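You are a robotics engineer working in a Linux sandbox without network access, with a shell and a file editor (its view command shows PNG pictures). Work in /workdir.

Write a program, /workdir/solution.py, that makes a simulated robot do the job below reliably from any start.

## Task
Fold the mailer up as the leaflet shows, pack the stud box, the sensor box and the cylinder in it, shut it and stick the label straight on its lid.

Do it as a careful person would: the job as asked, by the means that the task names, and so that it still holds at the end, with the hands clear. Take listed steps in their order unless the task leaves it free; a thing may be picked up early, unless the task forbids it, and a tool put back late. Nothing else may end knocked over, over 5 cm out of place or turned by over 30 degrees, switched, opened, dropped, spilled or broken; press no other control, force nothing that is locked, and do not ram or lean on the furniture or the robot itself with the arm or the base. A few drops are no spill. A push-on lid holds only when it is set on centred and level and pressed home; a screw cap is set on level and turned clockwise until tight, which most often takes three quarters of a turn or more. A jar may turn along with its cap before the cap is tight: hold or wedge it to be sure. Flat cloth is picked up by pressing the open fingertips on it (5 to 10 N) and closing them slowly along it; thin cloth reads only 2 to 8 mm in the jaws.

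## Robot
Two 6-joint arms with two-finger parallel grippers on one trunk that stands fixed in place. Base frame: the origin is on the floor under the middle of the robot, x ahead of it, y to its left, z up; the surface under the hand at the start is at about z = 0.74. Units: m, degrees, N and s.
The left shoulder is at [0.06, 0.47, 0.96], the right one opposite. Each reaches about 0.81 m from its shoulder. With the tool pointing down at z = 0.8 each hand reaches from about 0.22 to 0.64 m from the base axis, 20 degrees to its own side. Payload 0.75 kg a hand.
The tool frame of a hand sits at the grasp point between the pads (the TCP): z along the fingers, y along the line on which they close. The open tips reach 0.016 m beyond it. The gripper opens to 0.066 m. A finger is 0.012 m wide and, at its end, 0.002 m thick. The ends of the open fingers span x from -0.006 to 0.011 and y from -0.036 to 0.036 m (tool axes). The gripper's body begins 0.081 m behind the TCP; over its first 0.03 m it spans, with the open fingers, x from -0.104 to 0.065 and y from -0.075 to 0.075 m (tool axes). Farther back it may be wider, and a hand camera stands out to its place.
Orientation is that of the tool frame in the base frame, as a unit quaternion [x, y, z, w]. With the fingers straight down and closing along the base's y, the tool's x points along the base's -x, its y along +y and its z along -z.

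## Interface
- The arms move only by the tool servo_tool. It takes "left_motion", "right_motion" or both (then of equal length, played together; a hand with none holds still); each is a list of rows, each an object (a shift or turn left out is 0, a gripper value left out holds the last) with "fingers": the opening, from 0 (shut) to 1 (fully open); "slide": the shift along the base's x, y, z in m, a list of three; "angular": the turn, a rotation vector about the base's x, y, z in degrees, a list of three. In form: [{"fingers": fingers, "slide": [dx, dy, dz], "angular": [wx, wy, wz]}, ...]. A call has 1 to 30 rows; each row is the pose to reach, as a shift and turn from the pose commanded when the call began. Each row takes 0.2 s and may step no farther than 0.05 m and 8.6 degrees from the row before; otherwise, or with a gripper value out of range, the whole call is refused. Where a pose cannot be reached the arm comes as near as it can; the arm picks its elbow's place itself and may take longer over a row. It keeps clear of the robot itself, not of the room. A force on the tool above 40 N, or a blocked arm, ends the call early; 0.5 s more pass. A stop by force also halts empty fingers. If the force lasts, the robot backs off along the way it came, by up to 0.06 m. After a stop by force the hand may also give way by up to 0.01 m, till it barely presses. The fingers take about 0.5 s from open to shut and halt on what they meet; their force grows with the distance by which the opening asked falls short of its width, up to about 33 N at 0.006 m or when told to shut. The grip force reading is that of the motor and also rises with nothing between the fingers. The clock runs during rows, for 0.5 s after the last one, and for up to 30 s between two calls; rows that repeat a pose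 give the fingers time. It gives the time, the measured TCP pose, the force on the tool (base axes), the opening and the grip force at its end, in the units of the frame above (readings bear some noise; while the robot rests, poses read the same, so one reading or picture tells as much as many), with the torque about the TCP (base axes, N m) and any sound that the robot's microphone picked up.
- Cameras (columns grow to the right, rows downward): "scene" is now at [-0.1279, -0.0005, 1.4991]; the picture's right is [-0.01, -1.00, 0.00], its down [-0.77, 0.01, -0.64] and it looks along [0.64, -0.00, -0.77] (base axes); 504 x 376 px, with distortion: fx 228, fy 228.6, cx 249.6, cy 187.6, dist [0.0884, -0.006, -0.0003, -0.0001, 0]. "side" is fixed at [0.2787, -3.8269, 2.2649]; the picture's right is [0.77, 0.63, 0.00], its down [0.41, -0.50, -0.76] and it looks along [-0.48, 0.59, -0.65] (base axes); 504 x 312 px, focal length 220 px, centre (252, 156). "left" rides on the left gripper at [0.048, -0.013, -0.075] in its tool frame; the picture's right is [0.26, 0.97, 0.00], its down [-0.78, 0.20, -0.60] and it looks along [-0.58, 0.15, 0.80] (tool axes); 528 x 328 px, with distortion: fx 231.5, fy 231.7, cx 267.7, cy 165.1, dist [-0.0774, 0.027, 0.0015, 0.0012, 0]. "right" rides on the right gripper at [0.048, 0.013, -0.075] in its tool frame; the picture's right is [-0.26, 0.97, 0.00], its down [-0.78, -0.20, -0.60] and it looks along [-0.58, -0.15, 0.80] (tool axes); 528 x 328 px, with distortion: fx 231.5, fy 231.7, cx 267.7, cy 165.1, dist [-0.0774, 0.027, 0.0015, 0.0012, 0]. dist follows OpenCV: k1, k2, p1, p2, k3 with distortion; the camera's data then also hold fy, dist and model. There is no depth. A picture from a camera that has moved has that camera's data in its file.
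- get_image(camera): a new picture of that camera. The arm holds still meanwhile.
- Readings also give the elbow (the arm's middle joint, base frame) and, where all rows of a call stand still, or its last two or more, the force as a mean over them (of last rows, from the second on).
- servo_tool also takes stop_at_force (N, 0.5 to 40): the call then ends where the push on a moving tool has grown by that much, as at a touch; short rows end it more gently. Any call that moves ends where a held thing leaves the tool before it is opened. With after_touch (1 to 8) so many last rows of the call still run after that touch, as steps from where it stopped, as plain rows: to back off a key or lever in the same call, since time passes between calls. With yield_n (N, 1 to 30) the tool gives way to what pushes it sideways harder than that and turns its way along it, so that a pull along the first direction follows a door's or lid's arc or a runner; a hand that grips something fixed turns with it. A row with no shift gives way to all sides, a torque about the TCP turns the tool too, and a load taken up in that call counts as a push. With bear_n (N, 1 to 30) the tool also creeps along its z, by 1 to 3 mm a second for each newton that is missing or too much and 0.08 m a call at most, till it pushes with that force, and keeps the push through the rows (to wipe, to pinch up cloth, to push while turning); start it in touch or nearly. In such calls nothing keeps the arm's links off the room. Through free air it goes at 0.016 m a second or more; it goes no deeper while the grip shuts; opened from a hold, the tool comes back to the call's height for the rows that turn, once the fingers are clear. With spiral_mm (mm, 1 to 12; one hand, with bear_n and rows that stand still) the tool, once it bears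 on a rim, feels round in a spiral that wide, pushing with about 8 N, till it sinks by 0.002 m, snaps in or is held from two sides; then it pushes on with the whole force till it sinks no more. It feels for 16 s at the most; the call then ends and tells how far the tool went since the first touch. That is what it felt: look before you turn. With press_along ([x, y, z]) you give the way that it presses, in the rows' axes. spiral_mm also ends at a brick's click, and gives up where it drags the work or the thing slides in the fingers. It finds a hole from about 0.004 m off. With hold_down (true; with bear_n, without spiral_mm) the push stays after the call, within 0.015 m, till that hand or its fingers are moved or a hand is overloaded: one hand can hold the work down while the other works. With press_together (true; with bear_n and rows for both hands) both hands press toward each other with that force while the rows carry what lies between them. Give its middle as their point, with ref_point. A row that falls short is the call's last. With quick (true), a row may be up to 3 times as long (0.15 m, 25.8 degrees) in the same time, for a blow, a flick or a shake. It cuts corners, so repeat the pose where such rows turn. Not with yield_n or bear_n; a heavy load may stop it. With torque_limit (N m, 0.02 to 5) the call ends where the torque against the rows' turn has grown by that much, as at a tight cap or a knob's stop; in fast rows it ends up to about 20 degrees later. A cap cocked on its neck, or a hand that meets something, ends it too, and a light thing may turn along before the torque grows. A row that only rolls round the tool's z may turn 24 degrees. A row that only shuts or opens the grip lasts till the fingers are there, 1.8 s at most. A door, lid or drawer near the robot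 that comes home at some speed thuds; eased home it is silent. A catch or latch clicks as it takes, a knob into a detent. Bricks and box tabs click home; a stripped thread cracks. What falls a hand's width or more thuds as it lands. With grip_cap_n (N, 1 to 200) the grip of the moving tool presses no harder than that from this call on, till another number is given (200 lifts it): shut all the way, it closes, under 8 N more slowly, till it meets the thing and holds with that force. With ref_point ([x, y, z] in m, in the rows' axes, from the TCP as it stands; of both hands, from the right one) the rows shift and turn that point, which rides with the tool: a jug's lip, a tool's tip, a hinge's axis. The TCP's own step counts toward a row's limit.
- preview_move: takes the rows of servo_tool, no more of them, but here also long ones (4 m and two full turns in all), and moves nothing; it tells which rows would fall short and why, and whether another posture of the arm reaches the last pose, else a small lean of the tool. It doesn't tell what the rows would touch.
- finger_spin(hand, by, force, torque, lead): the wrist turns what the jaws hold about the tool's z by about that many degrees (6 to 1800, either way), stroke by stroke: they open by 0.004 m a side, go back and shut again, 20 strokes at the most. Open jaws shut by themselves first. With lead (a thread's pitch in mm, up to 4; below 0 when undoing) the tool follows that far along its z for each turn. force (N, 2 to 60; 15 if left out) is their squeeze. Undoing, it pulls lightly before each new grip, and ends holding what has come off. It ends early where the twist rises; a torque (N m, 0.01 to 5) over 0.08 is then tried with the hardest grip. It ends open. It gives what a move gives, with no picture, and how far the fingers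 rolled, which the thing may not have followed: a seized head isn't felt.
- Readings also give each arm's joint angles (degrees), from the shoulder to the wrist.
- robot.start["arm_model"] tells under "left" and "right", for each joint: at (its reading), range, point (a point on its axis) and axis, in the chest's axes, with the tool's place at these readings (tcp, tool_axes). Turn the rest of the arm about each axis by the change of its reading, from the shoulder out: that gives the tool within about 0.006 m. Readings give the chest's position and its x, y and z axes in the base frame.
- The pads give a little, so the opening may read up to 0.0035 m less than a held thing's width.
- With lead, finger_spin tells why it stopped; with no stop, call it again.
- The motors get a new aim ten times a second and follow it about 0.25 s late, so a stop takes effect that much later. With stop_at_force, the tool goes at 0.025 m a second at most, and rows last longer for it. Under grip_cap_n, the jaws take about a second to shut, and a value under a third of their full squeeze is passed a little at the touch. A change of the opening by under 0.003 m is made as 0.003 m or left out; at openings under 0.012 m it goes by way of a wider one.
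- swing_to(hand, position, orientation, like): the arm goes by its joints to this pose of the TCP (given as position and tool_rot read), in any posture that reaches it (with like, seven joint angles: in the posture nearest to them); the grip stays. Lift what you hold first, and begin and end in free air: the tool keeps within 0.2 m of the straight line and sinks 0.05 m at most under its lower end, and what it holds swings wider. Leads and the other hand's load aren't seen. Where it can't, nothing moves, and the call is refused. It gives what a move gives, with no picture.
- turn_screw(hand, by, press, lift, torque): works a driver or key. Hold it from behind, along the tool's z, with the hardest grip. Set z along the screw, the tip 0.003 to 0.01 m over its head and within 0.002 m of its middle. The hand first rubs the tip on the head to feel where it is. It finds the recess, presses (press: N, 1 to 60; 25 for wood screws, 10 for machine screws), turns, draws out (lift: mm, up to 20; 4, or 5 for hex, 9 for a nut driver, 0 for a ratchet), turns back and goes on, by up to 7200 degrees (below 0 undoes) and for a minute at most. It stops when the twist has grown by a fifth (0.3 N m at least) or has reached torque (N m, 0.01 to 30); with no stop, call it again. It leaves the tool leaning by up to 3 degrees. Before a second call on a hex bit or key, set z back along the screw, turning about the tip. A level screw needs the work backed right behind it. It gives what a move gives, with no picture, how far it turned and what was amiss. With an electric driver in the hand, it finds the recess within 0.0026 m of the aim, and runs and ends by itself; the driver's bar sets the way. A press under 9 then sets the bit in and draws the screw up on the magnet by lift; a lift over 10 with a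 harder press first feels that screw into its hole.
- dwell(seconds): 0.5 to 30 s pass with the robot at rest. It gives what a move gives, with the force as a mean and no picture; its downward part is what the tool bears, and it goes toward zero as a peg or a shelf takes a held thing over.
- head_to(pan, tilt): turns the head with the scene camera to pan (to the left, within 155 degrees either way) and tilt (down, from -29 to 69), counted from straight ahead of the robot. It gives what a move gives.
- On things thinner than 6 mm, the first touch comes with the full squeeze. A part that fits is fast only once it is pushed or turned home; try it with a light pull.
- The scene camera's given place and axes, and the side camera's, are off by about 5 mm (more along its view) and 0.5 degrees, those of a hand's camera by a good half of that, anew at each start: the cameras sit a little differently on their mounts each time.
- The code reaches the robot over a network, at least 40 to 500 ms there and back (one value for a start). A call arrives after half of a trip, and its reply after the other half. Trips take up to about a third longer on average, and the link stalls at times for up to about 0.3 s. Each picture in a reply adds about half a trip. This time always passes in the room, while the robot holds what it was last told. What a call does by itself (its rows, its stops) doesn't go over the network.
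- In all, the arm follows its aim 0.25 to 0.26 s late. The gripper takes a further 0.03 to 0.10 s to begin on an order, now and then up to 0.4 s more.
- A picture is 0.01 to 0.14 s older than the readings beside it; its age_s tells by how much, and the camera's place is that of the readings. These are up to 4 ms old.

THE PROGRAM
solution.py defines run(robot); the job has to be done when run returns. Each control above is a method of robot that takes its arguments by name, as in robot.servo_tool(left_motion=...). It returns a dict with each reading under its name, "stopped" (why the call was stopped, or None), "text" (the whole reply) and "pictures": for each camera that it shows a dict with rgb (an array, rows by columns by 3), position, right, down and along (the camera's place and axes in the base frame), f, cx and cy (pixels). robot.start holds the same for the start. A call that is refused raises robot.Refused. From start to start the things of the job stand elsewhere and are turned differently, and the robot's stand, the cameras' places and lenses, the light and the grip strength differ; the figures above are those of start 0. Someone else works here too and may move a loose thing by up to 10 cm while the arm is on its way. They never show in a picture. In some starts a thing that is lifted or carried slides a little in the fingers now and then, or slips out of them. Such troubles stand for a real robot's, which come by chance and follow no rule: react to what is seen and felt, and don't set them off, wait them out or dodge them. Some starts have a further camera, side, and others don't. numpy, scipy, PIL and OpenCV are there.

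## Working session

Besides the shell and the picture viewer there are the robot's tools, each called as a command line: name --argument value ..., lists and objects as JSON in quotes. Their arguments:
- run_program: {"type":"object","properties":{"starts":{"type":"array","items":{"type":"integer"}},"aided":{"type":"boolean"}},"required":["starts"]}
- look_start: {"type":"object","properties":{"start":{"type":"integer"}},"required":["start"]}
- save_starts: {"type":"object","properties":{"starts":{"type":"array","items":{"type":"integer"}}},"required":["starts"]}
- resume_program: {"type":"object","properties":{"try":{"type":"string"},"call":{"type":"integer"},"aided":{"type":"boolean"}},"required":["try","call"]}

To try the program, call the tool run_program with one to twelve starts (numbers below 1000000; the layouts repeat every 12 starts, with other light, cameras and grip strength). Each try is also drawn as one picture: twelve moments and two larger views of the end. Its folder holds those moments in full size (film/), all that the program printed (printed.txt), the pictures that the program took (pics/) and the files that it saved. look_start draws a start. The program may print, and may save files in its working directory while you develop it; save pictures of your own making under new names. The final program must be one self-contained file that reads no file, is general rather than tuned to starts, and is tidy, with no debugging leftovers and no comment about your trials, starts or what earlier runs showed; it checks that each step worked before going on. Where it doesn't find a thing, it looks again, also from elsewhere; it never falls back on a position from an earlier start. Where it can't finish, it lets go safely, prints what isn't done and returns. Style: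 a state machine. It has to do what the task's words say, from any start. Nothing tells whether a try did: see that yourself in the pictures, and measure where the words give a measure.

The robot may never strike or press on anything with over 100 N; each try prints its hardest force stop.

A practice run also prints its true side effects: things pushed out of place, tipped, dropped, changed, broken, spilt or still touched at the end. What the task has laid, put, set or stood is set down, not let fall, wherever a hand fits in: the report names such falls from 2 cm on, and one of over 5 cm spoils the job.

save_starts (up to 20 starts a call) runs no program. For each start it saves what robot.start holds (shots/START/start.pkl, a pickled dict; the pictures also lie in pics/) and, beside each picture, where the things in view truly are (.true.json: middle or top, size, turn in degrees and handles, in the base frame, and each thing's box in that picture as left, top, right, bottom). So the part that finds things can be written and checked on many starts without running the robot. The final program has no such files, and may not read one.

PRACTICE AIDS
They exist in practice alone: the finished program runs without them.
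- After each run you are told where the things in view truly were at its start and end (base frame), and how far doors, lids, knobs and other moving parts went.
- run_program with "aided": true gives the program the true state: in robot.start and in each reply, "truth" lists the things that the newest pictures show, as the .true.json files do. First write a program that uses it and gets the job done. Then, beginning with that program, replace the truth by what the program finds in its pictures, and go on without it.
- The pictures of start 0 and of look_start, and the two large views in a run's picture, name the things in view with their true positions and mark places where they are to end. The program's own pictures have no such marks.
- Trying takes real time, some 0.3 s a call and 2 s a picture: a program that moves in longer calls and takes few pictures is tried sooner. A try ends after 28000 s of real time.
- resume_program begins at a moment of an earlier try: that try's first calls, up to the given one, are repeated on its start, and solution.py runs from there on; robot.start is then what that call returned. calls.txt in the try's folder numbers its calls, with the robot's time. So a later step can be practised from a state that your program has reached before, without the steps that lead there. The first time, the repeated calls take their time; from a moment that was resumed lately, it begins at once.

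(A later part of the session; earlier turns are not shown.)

```bash
cd /workdir && cat src/10_base.py src/20_arm.py src/25_box.py
```

```text
import numpy as np
import cv2
from scipy.ndimage import map_coordinates
from scipy.optimize import least_squares
from scipy.spatial.transform import Rotation

SIDES = ('left', 'right')
SIGN = {'left': 1, 'right': -1}
MM = 0.001
TABLE = 0.74                                  # height of the bench top
DOWN = np.diag([-1.0, 1.0, -1.0])             # tool axes with the fingers straight down
TIP = np.array([3.3, 0.0, 16.0]) * MM         # middle of the fingertips in the tool frame
FULL_OPENING = 0.066


class Trouble(Exception):
    """A step that cannot be finished."""


def rot(axis, degrees):
    return spin(np.radians(degrees) * np.eye(3)['xyz'.index(axis)])


def spin(vector):
    return cv2.Rodrigues(np.asarray(vector, float))[0]


def unspin(matrix):
    return Rotation.from_matrix(matrix).as_rotvec()


def unit(v):
    v = np.asarray(v, float)
    return v / (np.linalg.norm(v, axis=-1, keepdims=True) + 1e-12)


def wrap(degrees, period=360):
    return (degrees + period / 2) % period - period / 2


def attitude(yaw, lean_x=0.0, lean_y=0.0):
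    """Tool axes: fingers down, turned by yaw, the wrist leaning toward +x and +y (degrees)."""
    return spin(np.radians([-lean_y, lean_x, 0.0])) @ rot('z', yaw) @ DOWN


def pointing(along, camera_side):
    """Tool axes with the fingers along one direction and the hand camera toward another."""
    z = unit(along)
    y = unit(np.cross(z, camera_side))
    return np.array([np.cross(y, z), y, z]).T


def polar(centre, outward, radius, degrees):
    """A point on an upright circle; the angle counts upward from the level direction outward."""
    a = np.radians(degrees)
    return np.asarray(centre, float) + radius * (np.cos(a) * np.r_[outward, 0] + [0, 0, np.sin(a)])


class Place:
    """A frame on the bench top. Its own coordinates are in mm."""

    def __init__(self, x, y, angle):
        self.x, self.y, self.angle = x, y, angle
        self.origin, self.R = np.array([x, y, TABLE]), rot('z', angle)

    def world(self, local):
        return np.asarray(local, float) * MM @ self.R.T + self.origin

    def local(self, world):
        return (np.asarray(world) - self.origin) @ self.R / MM

    def pose(self, point, axes, at=TIP):
        """The TCP pose that puts the tool's point `at` on a local point, with local tool axes."""
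        R = self.R @ axes
        return self.world(point) - R @ at, R

    def shifted(self, dx, dy, turn):
        return Place(self.x + dx, self.y + dy, self.angle + turn)

    def __repr__(self):
        return '(%.4f, %.4f, %.1f)' % (self.x, self.y, self.angle)


# ---------------------------------------------------------------- arms

CAMERA_AT = {'left': np.array([48.0, -13.0, -75.0]) * MM, 'right': np.array([48.0, 13.0, -75.0]) * MM}
CAMERA_AXES = {'left': Rotation.from_matrix([[0.2555, -0.7753, -0.5776], [0.9668, 0.2052, 0.1521],
                                             [0.0, -0.5973, 0.802]]).as_matrix()}
CAMERA_AXES['right'] = np.diag([1, -1, 1]) @ CAMERA_AXES['left'] @ np.diag([-1, 1, 1])
JOINTS = [0, 1, 3, 4, 5, 6]
# Joint behaviour in radians; the terms "per lever" scale with the hand's lever arm about the joint.
STICTION = np.radians([0.18, 0.40, 0.42, 0.17, 0.25, 0.20])
STICTION_PER_LEVER = np.radians([0, 1.4, 0, 0, 0, 0])
SAG_PER_LEVER = np.radians([0, 2.9, 1.1, 1.0, 1.0, 0])
FLEX_PER_LEVER = np.radians([0, 0.2, 1.7, 1.0, 0, 0])
STIFFNESS = np.array([134.0, 300.0, 400.0, 53.0, 110.0, 15.0])     # N m per radian
REVERSAL = np.radians([0.06, 0.08, 0.10, 0.15, 0.15, 0.2])


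class Arm:
    """One arm: its kinematics, its calibration and what it was last told."""

    def __init__(self, start, side):
        model = start['arm_model'][side]
        chest = np.array(start['chest position'])
        self.side = side
        self.zero = np.radians(np.array(model['at'])[JOINTS])
        self.limits = np.radians(np.array(model['range'])[JOINTS])
        self.points = np.array(model['point'])[JOINTS] + chest
        self.axes = unit(np.array(model['axis'])[JOINTS])
        self.tcp = np.array(model['tcp']) + chest
        self.tool = Rotation.from_matrix(np.array(model['tool_axes']).T).as_matrix()
        self.cal = np.zeros(15)               # joint offsets, camera shift, camera turn, base shift
        self.read(start)
        self.goal = self.q.copy()             # motor angles that are wanted
        self.slack = np.zeros(6)              # -1..1: the side on which each joint's friction is taken up
        self.load = np.zeros(3)               # the force that the fingertips are to bear on the work
        self.sent = self.aim(self.goal)

    def read(self, reply):
        side = self.side
        q = np.radians(np.array(reply[side + '_joint angles'])[JOINTS])
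        self.q = self.solve(np.array(reply[side + '_position']),
                            Rotation.from_quat(reply[side + '_tool_rot']).as_matrix(), q, true=False)[0]
        self.width = reply[side + '_grip_width']
        self.force = np.array(reply[side + '_contact_force'])

    def chain(self, q):
        """TCP position, tool axes and Jacobian of the ideal arm."""
        R, t, axes, points = np.eye(3), np.zeros(3), [], []
        for axis, point, turn in zip(self.axes, self.points, q - self.zero):
            axes.append(R @ axis)
            points.append(R @ point + t)
            step = spin(axis * turn)
            t = t + R @ (point - step @ point)
            R = R @ step
        p, axes = R @ self.tcp + t, np.array(axes)
        return p, R @ self.tool, np.vstack([np.cross(axes, p - np.array(points)).T, axes.T])

    def levers(self, q):
        _, R, J = self.chain(q)
        return -(J[:3] + np.cross(J[3:].T, -0.12 * R[:, 2]).T)[2]

    def pose(self, q=None, cal=None):
        """The true TCP pose at given motor angles (by default, where the arm is)."""
        q = self.q if q is None else q
        cal = self.cal if cal is None else cal
        p, R, _ = self.chain(q + cal[:6] - FLEX_PER_LEVER * self.levers(q))
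        return p + cal[12:15], R

    def camera(self, q=None, cal=None):
        cal = self.cal if cal is None else cal
        p, R = self.pose(q, cal)
        return p + R @ (CAMERA_AT[self.side] + cal[6:9]), R @ CAMERA_AXES[self.side] @ spin(cal[9:12])

    def tip(self, at=TIP):
        p, R = self.pose()
        return p + R @ at

    def solve(self, p, R, q, true=True):
        """Motor angles for a pose, and whether the arm can take them."""
        if true:
            p, q = p - self.cal[12:15], q + self.cal[:6]
        for _ in range(40):
            p0, R0, J = self.chain(q)
            error = np.r_[p - p0, unspin(R @ R0.T)]
            if np.abs(error).max() < 1e-5:
                break
            step = np.linalg.solve(J.T @ J + 1e-6 * np.eye(6), J.T @ error)
            q = q + step * min(1.0, 0.3 / np.abs(step).max())
        if true:
            q = q - self.cal[:6] + FLEX_PER_LEVER * self.levers(q - self.cal[:6])
        inside = np.all(q > self.limits[:, 0] + 0.05) and np.all(q < self.limits[:, 1] - 0.05)
        return q, bool(np.abs(error).max() < 1e-3 and inside and q[2] > np.radians(22))

    def natural(self, p, R):
        """A first guess of the motor angles for a pose: elbow up, forearm rolled as little as it can be."""
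        wrist = p - 0.2 * R[:, 2] - self.points[1]
        heading = np.arctan2(wrist[1], wrist[0])
        q = np.array([heading * np.sign(self.axes[0][2]), 0.3, 1.7, 0.0, 0.0, 0.0])
        for _ in range(12):
            at, axes, J = self.chain(q)
            J = J[:3, :3] + np.cross(J[3:, :3].T, -0.2 * axes[:, 2]).T
            q[:3] += np.clip(np.linalg.lstsq(J, wrist + self.points[1] - at + 0.2 * axes[:, 2], rcond=1e-3)[0], -0.4, 0.4)
        _, axes, J = self.chain(q)
        along, across = J[3:, 3], J[3:, 4]
        forward = along * np.sign(along @ axes[:, 2])
        bend = np.cross(forward, R[:, 2])
        q[3] = np.arctan2(np.cross(across, bend) @ along, across @ bend)
        q[4] = np.arctan2(np.linalg.norm(bend), forward @ R[:, 2])
        _, axes, J = self.chain(q)
        q[5] = np.arctan2(np.cross(axes[:, 0], R[:, 0]) @ J[3:, 5], axes[:, 0] @ R[:, 0])
        return q

    def aim(self, q):
        """The pose to command so that the joints come to q against sag, friction and the load."""
        levers = self.levers(q)
        _, R, J = self.chain(q)
        bend = (J[:3] + np.cross(J[3:].T, R @ TIP).T).T @ self.load / STIFFNESS
        friction = self.slack * (STICTION + STICTION_PER_LEVER * np.abs(levers))
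        return self.chain(q - SAG_PER_LEVER * levers + friction + bend)[:2]

    def advance(self, q, load):
        """Takes q as the next goal and gives the pose to command for it."""
        self.slack = np.clip(self.slack + (q - self.goal) / REVERSAL, -1, 1)
        self.goal, self.load = q, load
        return self.aim(q)

    def rebase(self):
        """In free air: takes the measured angles as the ones that the present command leads to."""
        self.goal, self.load = self.q.copy(), np.zeros(3)
        self.sent = self.aim(self.q)

    def miss(self):
        """How far the fingertips are from their goal, as a vector."""
        p, R = self.pose(self.goal)
        return self.tip() - p - R @ TIP


class Hands:
    """Moves both arms along paths of true TCP poses."""

    def __init__(self, robot):
        self.robot = robot
        self.arms = {side: Arm(robot.start, side) for side in SIDES}
        self.reply = robot.start
        self.heard = ''

    def __getitem__(self, side):
        return self.arms[side]

    def take(self, reply):
        self.reply = reply
        self.heard += ' '.join(line for line in reply['text'].split('\n') if 'click' in line)
        for arm in self.arms.values():
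            arm.read(reply)

    def trace(self, side, poses, speed):
        """Motor angles, one set a row, along straight lines through the poses."""
        arm = self.arms[side]
        q, (p0, R0), rows = arm.goal, arm.pose(arm.goal), []
        for p, R in poses:
            turn, a, b = unspin(R @ R0.T), p0 + R0 @ TIP, p + R @ TIP
            n = int(max(np.linalg.norm(b - a) / (0.2 * speed), np.degrees(np.linalg.norm(turn)) / 5.5)) + 1
            for f in np.arange(1, n + 1) / n:
                Rf = spin(turn * f) @ R0
                q, fine = arm.solve(a + (b - a) * f - Rf @ TIP, Rf, q)
                if not fine:
                    raise Trouble('the %s hand cannot reach %s' % (side, np.round(p, 3)))
                rows.append(q)
            p0, R0 = p, R
        return rows

    def move(self, paths, speed=0.12, fingers=None, **options):
        """paths: for each moving hand its poses. fingers: for each hand the opening in m."""
        self.play({side: self.trace(side, poses, speed) for side, poses in paths.items()}, fingers, **options)

    def play(self, plans, fingers=None, load=None, **options):
        """plans: for each moving hand its motor angles. load: the force, or forces in turn, that it is to bear."""
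        fingers = fingers or {}
        plans = {**{side: [self.arms[side].goal] for side in fingers}, **plans}
        count = max(map(len, plans.values()))
        aims = {}
        for side, plan in plans.items():
            arm = self.arms[side]
            marks = np.vstack([arm.load, arm.load if load is None else load])
            loads = np.array([np.interp(np.arange(1, count + 1) / count, np.linspace(0, 1, len(marks)), m) for m in marks.T]).T
            aims[side] = [arm.advance(plan[-(-(i + 1) * len(plan) // count) - 1], loads[i]) for i in range(count)]
        steps, last = [], {side: self.arms[side].sent for side in plans}
        for i in range(count):
            parts = max(int(max(np.linalg.norm(aims[s][i][0] - last[s][0]) / 0.045,
                                np.linalg.norm(unspin(aims[s][i][1] @ last[s][1].T)) / 0.14)) + 1 for s in plans)
            for f in np.arange(1, parts + 1) / parts:
                steps.append({s: (last[s][0] + f * (aims[s][i][0] - last[s][0]),
                                  spin(f * unspin(aims[s][i][1] @ last[s][1].T)) @ last[s][1]) for s in plans})
            last = steps[-1]
        steps.append(last)
        for first in range(0, len(steps), 30):
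            call = {}
            for side in plans:
                arm = self.arms[side]
                p0, R0 = arm.sent
                rows = [{'slide': (step[side][0] - p0).tolist(),
                         'angular': np.degrees(unspin(step[side][1] @ R0.T)).tolist()}
                        for step in steps[first:first + 30]]
                for row, width in zip(rows, np.atleast_1d(fingers.get(side, []))[first:]):
                    row['fingers'] = float(np.clip(width / FULL_OPENING, 0, 1))
                call[side + '_motion'] = rows
                arm.sent = steps[first:first + 30][-1][side]
            self.take(self.robot.servo_tool(**call, **options))
            if self.reply['stopped'] or 'approached as far' in self.reply['text']:
                for side in plans:
                    self.arms[side].slack[:] = 0
                    self.arms[side].rebase()
                raise Trouble('a move was cut short: %s' % (self.reply["stopped"] or "out of reach"))

    def go(self, side, *poses, speed=0.12, fingers=None, **options):
        self.move({side: poses}, speed, None if fingers is None else {side: fingers}, **options)

    def swing(self, poses, fingers=None):
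        """Goes by the joints to one pose for each hand; for long ways through free air."""
        plans = {}
        for side, (p, R) in poses.items():
            arm = self.arms[side]
            q, fine = arm.solve(p, R, arm.natural(p, R))
            if not fine:
                raise Trouble('the %s hand cannot reach %s' % (side, np.round(p, 3)))
            n = int(max(np.abs(q - arm.goal) / np.radians([4, 4, 6, 7, 7, 7]))) + 1
            plans[side] = [arm.goal + (q - arm.goal) * f for f in np.arange(1, n + 1) / n]
        self.play(plans, fingers)

    def settle(self, side, within=1.2 * MM, tries=3):
        """In free air: corrects the arm till its fingertips are on their goal."""
        arm = self.arms[side]
        goal = arm.goal
        for _ in range(tries):
            if np.linalg.norm(arm.miss()) < within:
                break
            arm.rebase()
            self.play({side: [goal]})
        arm.rebase()

    def press(self, side, force):
        """From a pose that just touches: bears on the work with a force (base axes), without sliding."""
        self.play({side: [self.arms[side].goal] * 3}, load=force)

    def insist(self, side, most, tries=2):
        """Against a springy load: aims beyond the goal, by `most` at the most, till the fingertips get there."""
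        arm = self.arms[side]
        (p, R), extra = arm.pose(arm.goal), np.zeros(3)
        for _ in range(tries):
            extra += p + R @ TIP - arm.tip()
            extra *= min(1.0, most / np.linalg.norm(extra))
            self.go(side, (p + extra, R), speed=0.06)

    def grip(self, side, width, rows=0, **options):
        """Sets the opening: at once, or little by little over so many rows."""
        arm = self.arms[side]
        self.play({side: [arm.goal] * max(rows, 3)}, {side: np.linspace(arm.width, width, rows + 1)[1:] if rows else width},
                  **options)

    def shoot(self, camera):
        picture = self.robot.get_image(camera=camera)['pictures'][camera]
        return View(picture, self.arms.get(camera))


# ---------------------------------------------------------------- the mailer

def mirrored(half):
    return list(half) + [(x, -y) for x, y in half[::-1]]


def panel_table():
    """For each panel: its parent, a point on its crease, the crease's axis, and its outline on the flat blank."""
    panels = {'floor': (None, (0, 0), (0, 0), mirrored([(-56.5, 98.2), (56.5, 98.2)])),
              'front': ('floor', (-56.5, 0), (0, 1), mirrored([(-56.5, 95), (-119.5, 95)])),
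              'back': ('floor', (56.5, 0), (0, -1), mirrored([(56.5, 95), (119.5, 95)])),
              'lid': ('back', (119.5, 0), (0, -1), mirrored([(119.5, 87), (229.5, 87)])),
              'flap': ('lid', (229.5, 0), (0, -1), mirrored([(229.5, 83), (270, 83), (283, 77), (288.7, 64)]))}
    ear = [(60, 95), (60, 147.5), (103, 147.5), (117, 122), (117, 95)]
    for side, s in SIGN.items():
        for name, parent, outline in (
                ('outer', 'floor', [(-58, 98.2), (-58, 161.3), (58, 161.3), (58, 98.2)]),
                ('top', side + ' outer', [(-55, 161.3), (-55, 168.1), (55, 168.1), (55, 161.3)]),
                ('inner', side + ' top', [(-54.5, 168.1), (-52.5, 230), (52.5, 230), (54.5, 168.1)]),
                ('front ear', 'front', [(-x, y) for x, y in ear]),
                ('back ear', 'back', ear),
                ('wing', 'lid', [(121, 87), (127, 103.5), (136.5, 117.5), (150, 130.5), (169, 141), (204.5, 141),
                                 (223.5, 87)])):
            panels[side + ' ' + name] = (parent, (0, s * outline[0][1]), (s, 0), [(x, s * y) for x, y in outline])
    return panels


PANELS = panel_table()
CARD = 3.0                                    # thickness of the card in mm; the creases lie in its middle


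def panel_frames(folds):
    """For each panel the turn and shift that take its points on the flat blank to where they are folded to."""
    frames = {'floor': (np.eye(3), np.zeros(3))}
    for name, (parent, point, axis, _) in PANELS.items():
        if parent:
            R, t = frames[parent]
            turn, point = spin(np.radians(folds.get(name, 0.0)) * np.r_[axis, 0]), np.r_[point, CARD / 2]
            frames[name] = (R @ turn, R @ (point - turn @ point) + t)
    return frames


def on_panel(name, folds, x, y, lift=0.0):
    """Where a point of the flat blank is once folded; lift counts from the middle of the card to its upper face."""
    R, t = panel_frames(folds)[name]
    return R @ [x, y, CARD / 2 + lift] + t
```

```bash
cd /workdir && cat src/30_view.py src/40_survey.py src/60_fold.py dev/harness.py build.sh
```

```text
# ---------------------------------------------------------------- pictures

class View:
    """A picture, with the motor angles at which a hand camera took it."""

    def __init__(self, picture, arm=None):
        self.arm = arm
        self.q = None if arm is None else arm.q.copy()
        self.width = None if arm is None else arm.width
        self.lens = (picture['f'], picture.get('fy', picture['f']), picture['cx'], picture['cy'])
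        self.dist = np.array(picture.get('dist', np.zeros(5)), float)
        self.given = (np.array(picture['position']), Rotation.from_matrix(
            np.array([picture['right'], picture['down'], picture['along']]).T).as_matrix())
        self.rgb = cv2.GaussianBlur(np.asarray(picture['rgb'], np.float32), (0, 0), 0.7)
        self.gray = self.rgb.mean(2)
        self.warm = self.rgb[..., 0] - self.rgb[..., 2]
        self.tint = self.warm / (3 * self.gray + 20)
        self.camera = self.given if arm is None else arm.camera()

    def project(self, points, camera=None):
        c, R = camera or self.camera
        X = (np.asarray(points) - c) @ R
        z = np.maximum(X[..., 2], 1e-3)
        x, y = X[..., 0] / z, X[..., 1] / z
        k1, k2, p1, p2, _ = self.dist
        r2 = np.minimum(x * x + y * y, 4.0)
        g = 1 + k1 * r2 + k2 * r2 * r2
        fx, fy, cx, cy = self.lens
        return np.stack([fx * (x * g + 2 * p1 * x * y + p2 * (r2 + 2 * x * x)) + cx,
                         fy * (y * g + p1 * (r2 + 2 * y * y) + 2 * p2 * x * y) + cy], -1)

    def sample(self, image, uv):
        return map_coordinates(image, [uv[..., 1], uv[..., 0]], order=1, cval=np.nan)

    def normals(self, points, tangents, outward, camera=None):
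        """Pixels of edge points and the edge's normals there, pointing outward."""
        uv = self.project(points, camera)
        t = unit(self.project(points + tangents * MM, camera) - uv)
        n = np.stack([t[:, 1], -t[:, 0]], -1)
        return uv, n * np.sign(((self.project(points + outward * MM, camera) - uv) * n).sum(1))[:, None]

    def resample(self, points):
        uv = self.project(points).astype(np.float32)
        return cv2.remap(self.rgb, uv[..., 0], uv[..., 1], cv2.INTER_LINEAR)


def robust_step(J, r, scale, prior):
    """The step x that best makes J x = r, with outliers beyond scale, and its information matrix."""
    x = np.zeros(J.shape[1])
    for _ in range(6):
        w = 1 / (1 + ((r - J @ x) / scale) ** 2)
        A = J.T @ (J * w[:, None])
        x = np.linalg.solve(A + prior, J.T @ (w * r))
    return x, A


def polyline_samples(lines, step):
    """Points along half of a symmetric outline, mirrored too, with their outward normals."""
    points, normals = [], []
    for line in lines:
        for a, b in zip(np.array(line[:-1], float), np.array(line[1:], float)):
            n, t = max(1, int(np.linalg.norm(b - a) / step)), unit(b - a)
            for f in (np.arange(n) + 0.5) / n:
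                for sign in (1, -1):
                    points.append([*(a + f * (b - a)) * [1, sign], 0])
                    normals.append([-t[1], t[0] * sign, 0])
    return np.array(points), np.array(normals)


# The flat blank in mm: X runs toward the lid, Y to the left, from the middle of the floor panel.
BLANK_EDGES = [[(-119.5, 12), (-119.5, 93)], [(-117, 99), (-117, 122), (-103, 147.5), (-61, 147.5)],
               [(-58, 150), (-58, 161)], [(-54.5, 170), (-52.5, 230), (-42, 230)], [(-17, 230), (17, 230)],
               [(42, 230), (52.5, 230), (54.5, 170)], [(58, 161), (58, 150)],
               [(61, 147.5), (103, 147.5), (117, 122), (117, 103)],
               [(127, 103.5), (136.5, 117.5), (150, 130.5), (169, 141), (204.5, 141), (222.5, 90)],
               [(242, 83), (270, 83), (283, 77), (288.7, 64), (288.7, 0)]]
BLANK_HALF = [p for line in BLANK_EDGES[:8] for p in line] + [(120, 88)] + BLANK_EDGES[8] + BLANK_EDGES[9]
BLANK = np.array(BLANK_HALF + [(x, -y) for x, y in BLANK_HALF[::-1]], np.float32)
EDGE_POINTS, EDGE_NORMALS = polyline_samples(BLANK_EDGES, 6)


def cardness(view):
    """From +1 on brown card to -1 on the blue bench; 0 on what is dark or of another colour."""
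    return np.clip((view.tint - 0.05) / 0.08, -1, 1) * np.clip((view.gray - 30) / 15, 0, 1) * (view.tint < 0.42)


def blank_edges(view, place, camera, radius):
    """Seeks the blank's rim near where it should be. Gives its points, pixels, normals and offsets."""
    points, outward = place.world(EDGE_POINTS), EDGE_NORMALS @ place.R.T
    points[:, 2] += np.where(((camera[0] - points) * outward).sum(1) > 0, 0.5, 3.0) * MM
    uv, n = view.normals(points, np.cross(outward, [0, 0, 1]), outward, camera)
    s = np.arange(-radius - 4, radius + 4.01, 0.5)
    line = uv[:, None] + s[None, :, None] * n[:, None]
    tint, gray, warm = (view.sample(image, line) for image in (view.tint, view.gray, view.warm))
    fits = (tint[:, :-16] > 0.10) & (tint[:, 16:] < tint[:, :-16] - 0.16) & (gray[:, 16:] > 28)
    slope = np.nan_to_num(np.where(fits, warm[:, 7:-9] - warm[:, 9:-7], 0))
    near = np.clip(slope.argmax(1)[:, None] + np.arange(-2, 3), 0, slope.shape[1] - 1)
    w = np.maximum(np.take_along_axis(slope, near, 1), 0) ** 2
    offset = (w * s[8:-8][near]).sum(1) / (w.sum(1) + 1e-9)
    ok = (slope.max(1) > 3) & (((points - camera[0]) @ camera[1])[:, 2] > 0.03)
    return points[ok], uv[ok], n[ok], offset[ok]


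def blank_match(view, card, place, camera):
    """How well card lies just inside, and bench just outside, the blank's rim."""
    inner, outer = (np.nan_to_num(view.sample(card, view.project(place.world(EDGE_POINTS + d * EDGE_NORMALS), camera)))
                    for d in (-7, 7))
    return float(np.sum(inner - outer))


def fit_camera(view, place, search):
    """The true pose of a hand camera from the flat blank, its information matrix and the rim points seen."""
    c, R = view.camera
    if search:
        card, pivot = cv2.GaussianBlur(cardness(view), (0, 0), 3), view.arm.pose(view.q)[0]
        best = np.zeros(3)
        for step, n in ((2.0, 3), (0.8, 1)):
            grid = best + np.radians(step) * (np.indices((2 * n + 1,) * 3).reshape(3, -1).T - n)
            best = max(grid, key=lambda v: blank_match(view, card, place, (pivot + spin(v) @ (c - pivot), spin(v) @ R)))
        c, R = pivot + spin(best) @ (c - pivot), spin(best) @ R
    for radius in (14, 10, 6, 4, 3, 2, 2) if search else (6, 4, 2, 2):
        points, uv, n, offset = blank_edges(view, place, (c, R), radius)
        if len(points) < 25:
            return (c, R), np.zeros((6, 6)), 0
        J = np.array([((view.project(points, (c + e[:3], spin(e[3:]) @ R)) - uv) * n).sum(1) / 1e-5
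                      for e in np.eye(6) * 1e-5]).T
        x, A = robust_step(J, offset, max(0.7, radius / 4), np.diag([1e4] * 3 + [300] * 3) * (3 if radius > 6 else 0.2))
        c, R = c + x[:3], spin(x[3:]) @ R
    return (c, R), A, int(np.sum(np.abs(offset - J @ x) < 1.0))


def find_blank(view):
    """The place of the flat blank in a scene picture, or None."""
    cell = 4 * MM
    x, y = np.meshgrid(np.arange(-0.15, 0.9, cell), np.arange(-0.6, 0.75, cell), indexing='ij')
    uv = view.project(np.stack([x, y, np.full_like(x, TABLE)], -1))
    card = np.nan_to_num(view.sample(cardness(view), uv)).astype(np.float32) * (x > 0.19) * (x < 0.72)
    best = (0, None)
    for angle in range(-90, 91, 3):
        shape = np.zeros((161, 161), np.uint8)
        cv2.fillPoly(shape, [np.round((BLANK @ rot('z', angle)[:2, :2].T)[:, ::-1] / 4 + 80).astype(np.int32)], 1)
        pattern = 2.0 * shape - cv2.dilate(shape, np.ones((11, 11)))
        score = cv2.matchTemplate(card.astype(np.float32), pattern.astype(np.float32), cv2.TM_CCORR)
        i, j = np.unravel_index(score.argmax(), score.shape)
        if score[i, j] / np.abs(pattern).sum() > best[0]:
            best = (score[i, j] / np.abs(pattern).sum(), Place(x[i + 80, 0], y[0, j + 80], angle))
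    return fit_blank([view], best[1], (4, 3, 2, 2))[0] if best[0] > 0.35 else None


def fit_blank(views, place, radii):
    """Refines the place of the flat blank. Also gives the number of rim points that agree."""
    for radius in radii:
        J, r = [], []
        for view in views:
            points, uv, n, offset = blank_edges(view, place, view.camera, radius)
            arm = points - place.origin
            J.append(np.array([((view.project(points + d * 1e-5) - uv) * n).sum(1) / 1e-5
                               for d in (np.array([1, 0, 0]), np.array([0, 1, 0]), np.cross([0, 0, 1], arm))]).T)
            r.append(offset)
        J, r = np.vstack(J), np.concatenate(r)
        x, _ = robust_step(J, r, max(1.0, radius / 3), np.eye(3) * 100)
        place = place.shifted(x[0], x[1], np.degrees(x[2]))
    return place, int(np.sum(np.abs(r - J @ x) < 1.5))


# ---------------------------------------------------------------- calibration

def finger_edges():
    """Points and tangents along the outline of the open fingers as their camera sees them."""
    corners = np.array([[-9.87, 35, -9], [-1.83, 33, 15.9], [8.41, 33.1, 15.9], [13.76, 43, -9]]) * MM
    spans = (np.linspace(0, 0.92, 8), np.linspace(0.2, 0.8, 6), np.linspace(0.08, 1, 8))
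    points = np.vstack([a + f[:, None] * (b - a) for a, b, f in zip(corners, corners[1:], spans)])
    tangents = np.vstack([np.tile(unit(b - a), (len(f), 1)) for a, b, f in zip(corners, corners[1:], spans)])
    return np.vstack([points, points * [1, -1, 1]]), np.vstack([tangents, tangents * [1, -1, 1]])


def fit_mount(views):
    """How a hand camera sits on its mount, from the outline of its open fingers. Also the information matrix."""
    view, side = views[0], views[0].arm.side
    gray = np.mean([v.gray for v in views], 0)
    points, tangents = finger_edges()
    middles = np.repeat(points.reshape(2, -1, 3).mean(1), len(points) // 2, 0)
    x, prior = np.zeros(6), np.diag([1 / 0.003 ** 2] * 3 + [1 / 0.005 ** 2] * 3)

    def camera(x):
        return CAMERA_AT[side] + x[:3], CAMERA_AXES[side] @ spin(x[3:])

    for radius in (16, 10, 5, 2, 2):
        uv, n = view.normals(points, tangents, unit(points - middles), camera(x))
        s = np.arange(-radius - 1, radius + 1.01, 0.25)
        profile = np.nan_to_num(view.sample(gray, uv[:, None] + s[None, :, None] * n[:, None]))
        slope = (profile[:, 8:] - profile[:, :-8]) * (radius < 3 or profile[:, :-8] < np.median(profile[:, 0]) + 15)
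        ok = slope.max(1) > 8
        J = np.array([((view.project(points, camera(x + e)) - uv) * n).sum(1) / 1e-5 for e in np.eye(6) * 1e-5]).T[ok]
        x, A = robust_step(J, s[4:-4][slope.argmax(1)][ok] + J @ x, max(0.5, radius / 3), prior)
    return x, A + prior


CAL_SPREAD = np.r_[np.radians([1.0, 1.0, 1.0, 3.0, 3.0, 3.0]), [0.003] * 3, [0.005] * 3, [0.001] * 3]


def calibrate(arms, sightings, places, seen):
    """Fits both arms' errors, and the places at which the blank lay, to the camera poses found from it.

    sightings: (view, index of the place); seen: the places as the scene camera gave them."""
    mounts = {side: fit_mount([v for v, _ in sightings if v.arm.side == side])
              for side in SIDES if any(v.arm.side == side for v, _ in sightings)}
    for search in (True, False):
        found = []
        for view, k in sightings:
            view.camera = view.arm.camera(view.q)
            (c, R), A, count = fit_camera(view, places[k], search and not view.arm.cal.any())
            if count >= 35:
                spread = 1.5 * np.linalg.inv(A + np.eye(6)) + np.diag([0.0007 ** 2] * 3 + [0.002 ** 2] * 3)
                found.append((view, k, places[k].local(c), places[k].R.T @ R, np.linalg.inv(np.linalg.cholesky(spread))))

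        def unpack(x):
            return {'left': x[:15], 'right': x[15:30]}, [s.shifted(*d) for s, d in zip(seen, x[30:].reshape(-1, 3))]

        def errors(x):
            cals, at = unpack(x)
            out = [x[:30] / np.tile(CAL_SPREAD, 2) * np.tile([1] * 6 + [0.1] * 6 + [1] * 3, 2),
                   (x[30:].reshape(-1, 3) / [0.007, 0.007, 0.7]).ravel()]
            out += [np.linalg.cholesky(A).T @ (cals[side][6:12] - m) for side, (m, A) in mounts.items()]
            for view, k, c, R, weight in found:
                c0, R0 = view.arm.camera(view.q, cals[view.arm.side])
                out.append(weight @ np.r_[at[k].world(c) - c0, unspin(at[k].R @ R @ R0.T)])
            return np.concatenate(out)

        x = np.r_[arms['left'].cal, arms['right'].cal,
                  np.ravel([(p.x - s.x, p.y - s.y, p.angle - s.angle) for p, s in zip(places, seen)])]
        scale = np.r_[CAL_SPREAD, CAL_SPREAD, np.tile([0.005, 0.005, 0.5], len(seen))]
        fit = least_squares(errors, x, loss='soft_l1', f_scale=1.5, x_scale=scale, max_nfev=6)
        cals, places = unpack(fit.x)
        for side in mounts:
            arms[side].cal = cals[side].copy()
    return places, {side: sum(f[0].arm.side == side for f in found) for side in SIDES}, fit.cost / max(1, len(found))


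# ---------------------------------------------------------------- survey

def rest_pose(side):
    R = attitude(-20 * SIGN[side])
    return np.array([0.27, 0.43 * SIGN[side], 0.98]) - R @ TIP, R


def survey_poses(side, place):
    """Poses from which a hand camera sees much of the flat blank, with the wrist held in different ways."""
    s = SIGN[side]
    middle = Place(np.clip(place.x, 0.30, 0.36), s * max(s * place.y, -0.05), 0)
    return [middle.pose([x, s * y, z], attitude(s * yaw, 0, s * lean)) for x, y, z, yaw, lean in
            ((0, 150, 125, -90, 0), (90, 110, 105, -135, 5), (10, 110, 85, -85, 30), (0, 60, 60, -60, 15),
             (-30, 70, 80, -5, 30))]


# ---------------------------------------------------------------- folding

def pad(axes, toward, opening):
    """The tip of the pad, in the tool frame, of the finger that lies toward a local direction."""
    return TIP + [0, np.sign(axes[:, 1] @ np.r_[toward, 0][:3]) * opening / 2, 0]


class Folder:
    def __init__(self, hands, place):
        self.hands, self.place, self.folds = hands, place, {}

    def go(self, side, *steps, at=TIP, load=None, **options):
        """Moves through (local point, local tool axes) steps and gives the local point reached."""
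        self.hands.go(side, *[self.place.pose(point, axes, at) for point, axes in steps],
                      load=None if load is None else load @ self.place.R.T, **options)
        return self.place.local(self.hands[side].tip(at))

    def swing(self, side, point, axes, opening, at=TIP):
        self.hands.swing({side: self.place.pose(point, axes, at)}, {side: opening})

    def hold(self, side, x, y, axes, opening, force=10.0):
        """Pins the card to the bench with the fingertips."""
        self.go(side, ([x, y, 12], axes), fingers=opening)
        self.hands.settle(side)
        self.go(side, ([x, y, CARD + 1], axes), speed=0.03)
        self.hands.press(side, np.array([0, 0, -force]))

    def let_go(self, side, height):
        arm = self.hands[side]
        p, R = arm.pose()
        self.hands.play({side: [arm.q.copy()]}, load=np.zeros(3))
        self.hands.go(side, (p + [0, 0, 8 * MM], R), (p + [0, 0, height * MM], R))

    def catch_edge(self, side, edge, outward, axes, opening, down=4, push=4):
        """Sets a fingertip on the bench beside an edge of the card and slides it against that edge."""
        edge, out, at = np.r_[edge, 0], np.r_[outward, 0], pad(axes, outward, opening)
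        self.go(side, (edge + 5 * out + [0, 0, 8], axes), at=at, fingers=opening)
        self.hands.settle(side)
        self.go(side, (edge + 5 * out, axes), at=at, speed=0.02, load=[[0, 0, 0], [0, 0, -down]])
        self.go(side, (edge - 2 * out, axes), at=at, speed=0.012, load=-push * out - [0, 0, down])

    def drag(self, side, goal, y):
        """Slides the mailer to another place, with the open fingertips on a flat side wall."""
        start, axes = self.place, attitude(-90 * SIGN[side], 0, 15 * SIGN[side])
        self.go(side, ([0, y, 30], axes), fingers=0.064)
        self.hold(side, 0, y, axes, 0.064, 10)
        way = np.array([goal.x - start.x, goal.y - start.y, 1.2 * (goal.angle - start.angle)])
        way[:2] += 3 * MM * unit(way[:2])
        self.hands.go(side, *[start.shifted(*way * f).pose([0, y, CARD + 1], axes) for f in np.linspace(0, 1, 6)],
                      speed=0.06)
        self.let_go(side, 40)


# ================= development harness
import pickle, os, time
np.set_printoptions(precision=1, suppress=True, linewidth=200)
SHORT={'back wall':'B','front wall':'F','lid':'lid','outer wall':'o','wall top':'t','inner wall':'i','back ear':'be','front ear':'fe','lid wing':'w'}
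class Spy:
    def __init__(s,robot,n=0): s.r=robot; s.start=robot.start; s.Refused=robot.Refused; s.n=n; s.truth=robot.start.get('truth'); s.log=[]
    def __getattr__(s,k):
        f=getattr(s.r,k)
        def g(**kw):
            s.n+=1; r=f(**kw); s.truth=r.get('truth',s.truth)
            if 'text' in r:
                for l in r['text'].split('\n'):
                    if not l.startswith(('left_','right_','chest','head','time','taken','truth')) and 'allow a turn' not in l: print('   [%d] %s'%(s.n,l[:170]))
            return r
        return g
def true_place(spy):
    for t in spy.truth or []:
        if t['name']=='mailer': return Place(t['centre'][0],t['centre'][1],t['yaw']+90)
def angles(spy):
    o={}
    for t in spy.truth or []:
        if 'now' in t:
            n=t['name'][7:]; p=''
            if n.startswith(('left','right')): p=n[0].upper(); n=n.split(' ',1)[1]
            o[p+SHORT.get(n,n)]=t['now']
    return o
def tell(H,place,tag='',sides=SIDES):
    spy=H.robot; m=[t for t in spy.truth or [] if t['name']=='mailer']
    s=''
    if m: s='m(%.0f,%.0f,%.0f,a%.0f,t%.0f)'%(*place.local(m[0]['centre']),m[0]['yaw']+90-place.angle,m[0]['tilt'])
    print('%d %s'%(spy.n,tag),s,' '.join('%s=%.0f'%kv for kv in sorted(angles(spy).items()) if abs(kv[1])>=1.5),'|',
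          ' '.join('%s(%.0f,%.0f,%.0f)e(%.0f,%.0f,%.0f)f(%.0f,%.0f,%.0f)w%.0f'%(h[0],*place.local(H[h].tip()),*(H[h].miss()@place.R*1000),*(H[h].force@place.R),H[h].width*1000) for h in sides))
def save(name,H,**kw):
    pickle.dump(dict(n=H.robot.n,arms={h:vars(a) for h,a in H.arms.items()},kw={k:(('P',v.x,v.y,v.angle) if isinstance(v,Place) else v) for k,v in kw.items()}),open('ck_%s.pkl'%name,'wb'))
    print('checkpoint',name,'at call',H.robot.n)
def load(robot,path):
    d=pickle.load(open(path,'rb')); H=Hands.__new__(Hands); H.robot=Spy(robot,d['n']); H.arms={}; H.reply=robot.start; H.heard=''
    for h,v in d['arms'].items():
        a=Arm.__new__(Arm); a.load=np.zeros(3); vars(a).update(v); H.arms[h]=a
    return H,{k:(Place(*v[1:]) if isinstance(v,tuple) and v[0]=='P' else v) for k,v in d['kw'].items()}
def survey(H):
    H.swing({s:rest_pose(s) for s in SIDES},{s:FULL_OPENING for s in SIDES})
    for s in SIDES: H[s].rebase()
    place=find_blank(H.shoot('scene')); S=[]
    for s in SIDES:
        for p in survey_poses(s,place):
            H.swing({s:p}); H[s].rebase(); S.append((H.shoot(s),0))
        H.swing({s:rest_pose(s)}); H[s].rebase()
    out=calibrate(H.arms,S,[place],[place]); print(place,out,true_place(H.robot))
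    return out[0][0]
def look(F):
    F.place=true_place(F.hands.robot) or F.place
def T(F,tag,sides=SIDES): tell(F.hands,F.place,tag,sides)
LOG=[]
_take=Hands.take
def _logged(self,reply):
    _take(self,reply)
    if reply.get('stopped'): return
    for h,a in self.arms.items():
        qc=a.solve(*a.sent,a.q,true=False)[0]; J=a.chain(a.q)[2]
        LOG.append((SIGN[h],*(qc-a.q),*(J.T@np.r_[a.force,reply[h+'_ft_torque']]),*a.levers(a.q),*a.slack))
    np.save('log.npy',np.array(LOG))
Hands.take=_logged
#!/bin/bash
cd /workdir; cat src/*.py dev/harness.py "$1" > solution.py && python3 -c "import ast;ast.parse(open('solution.py').read())"
```

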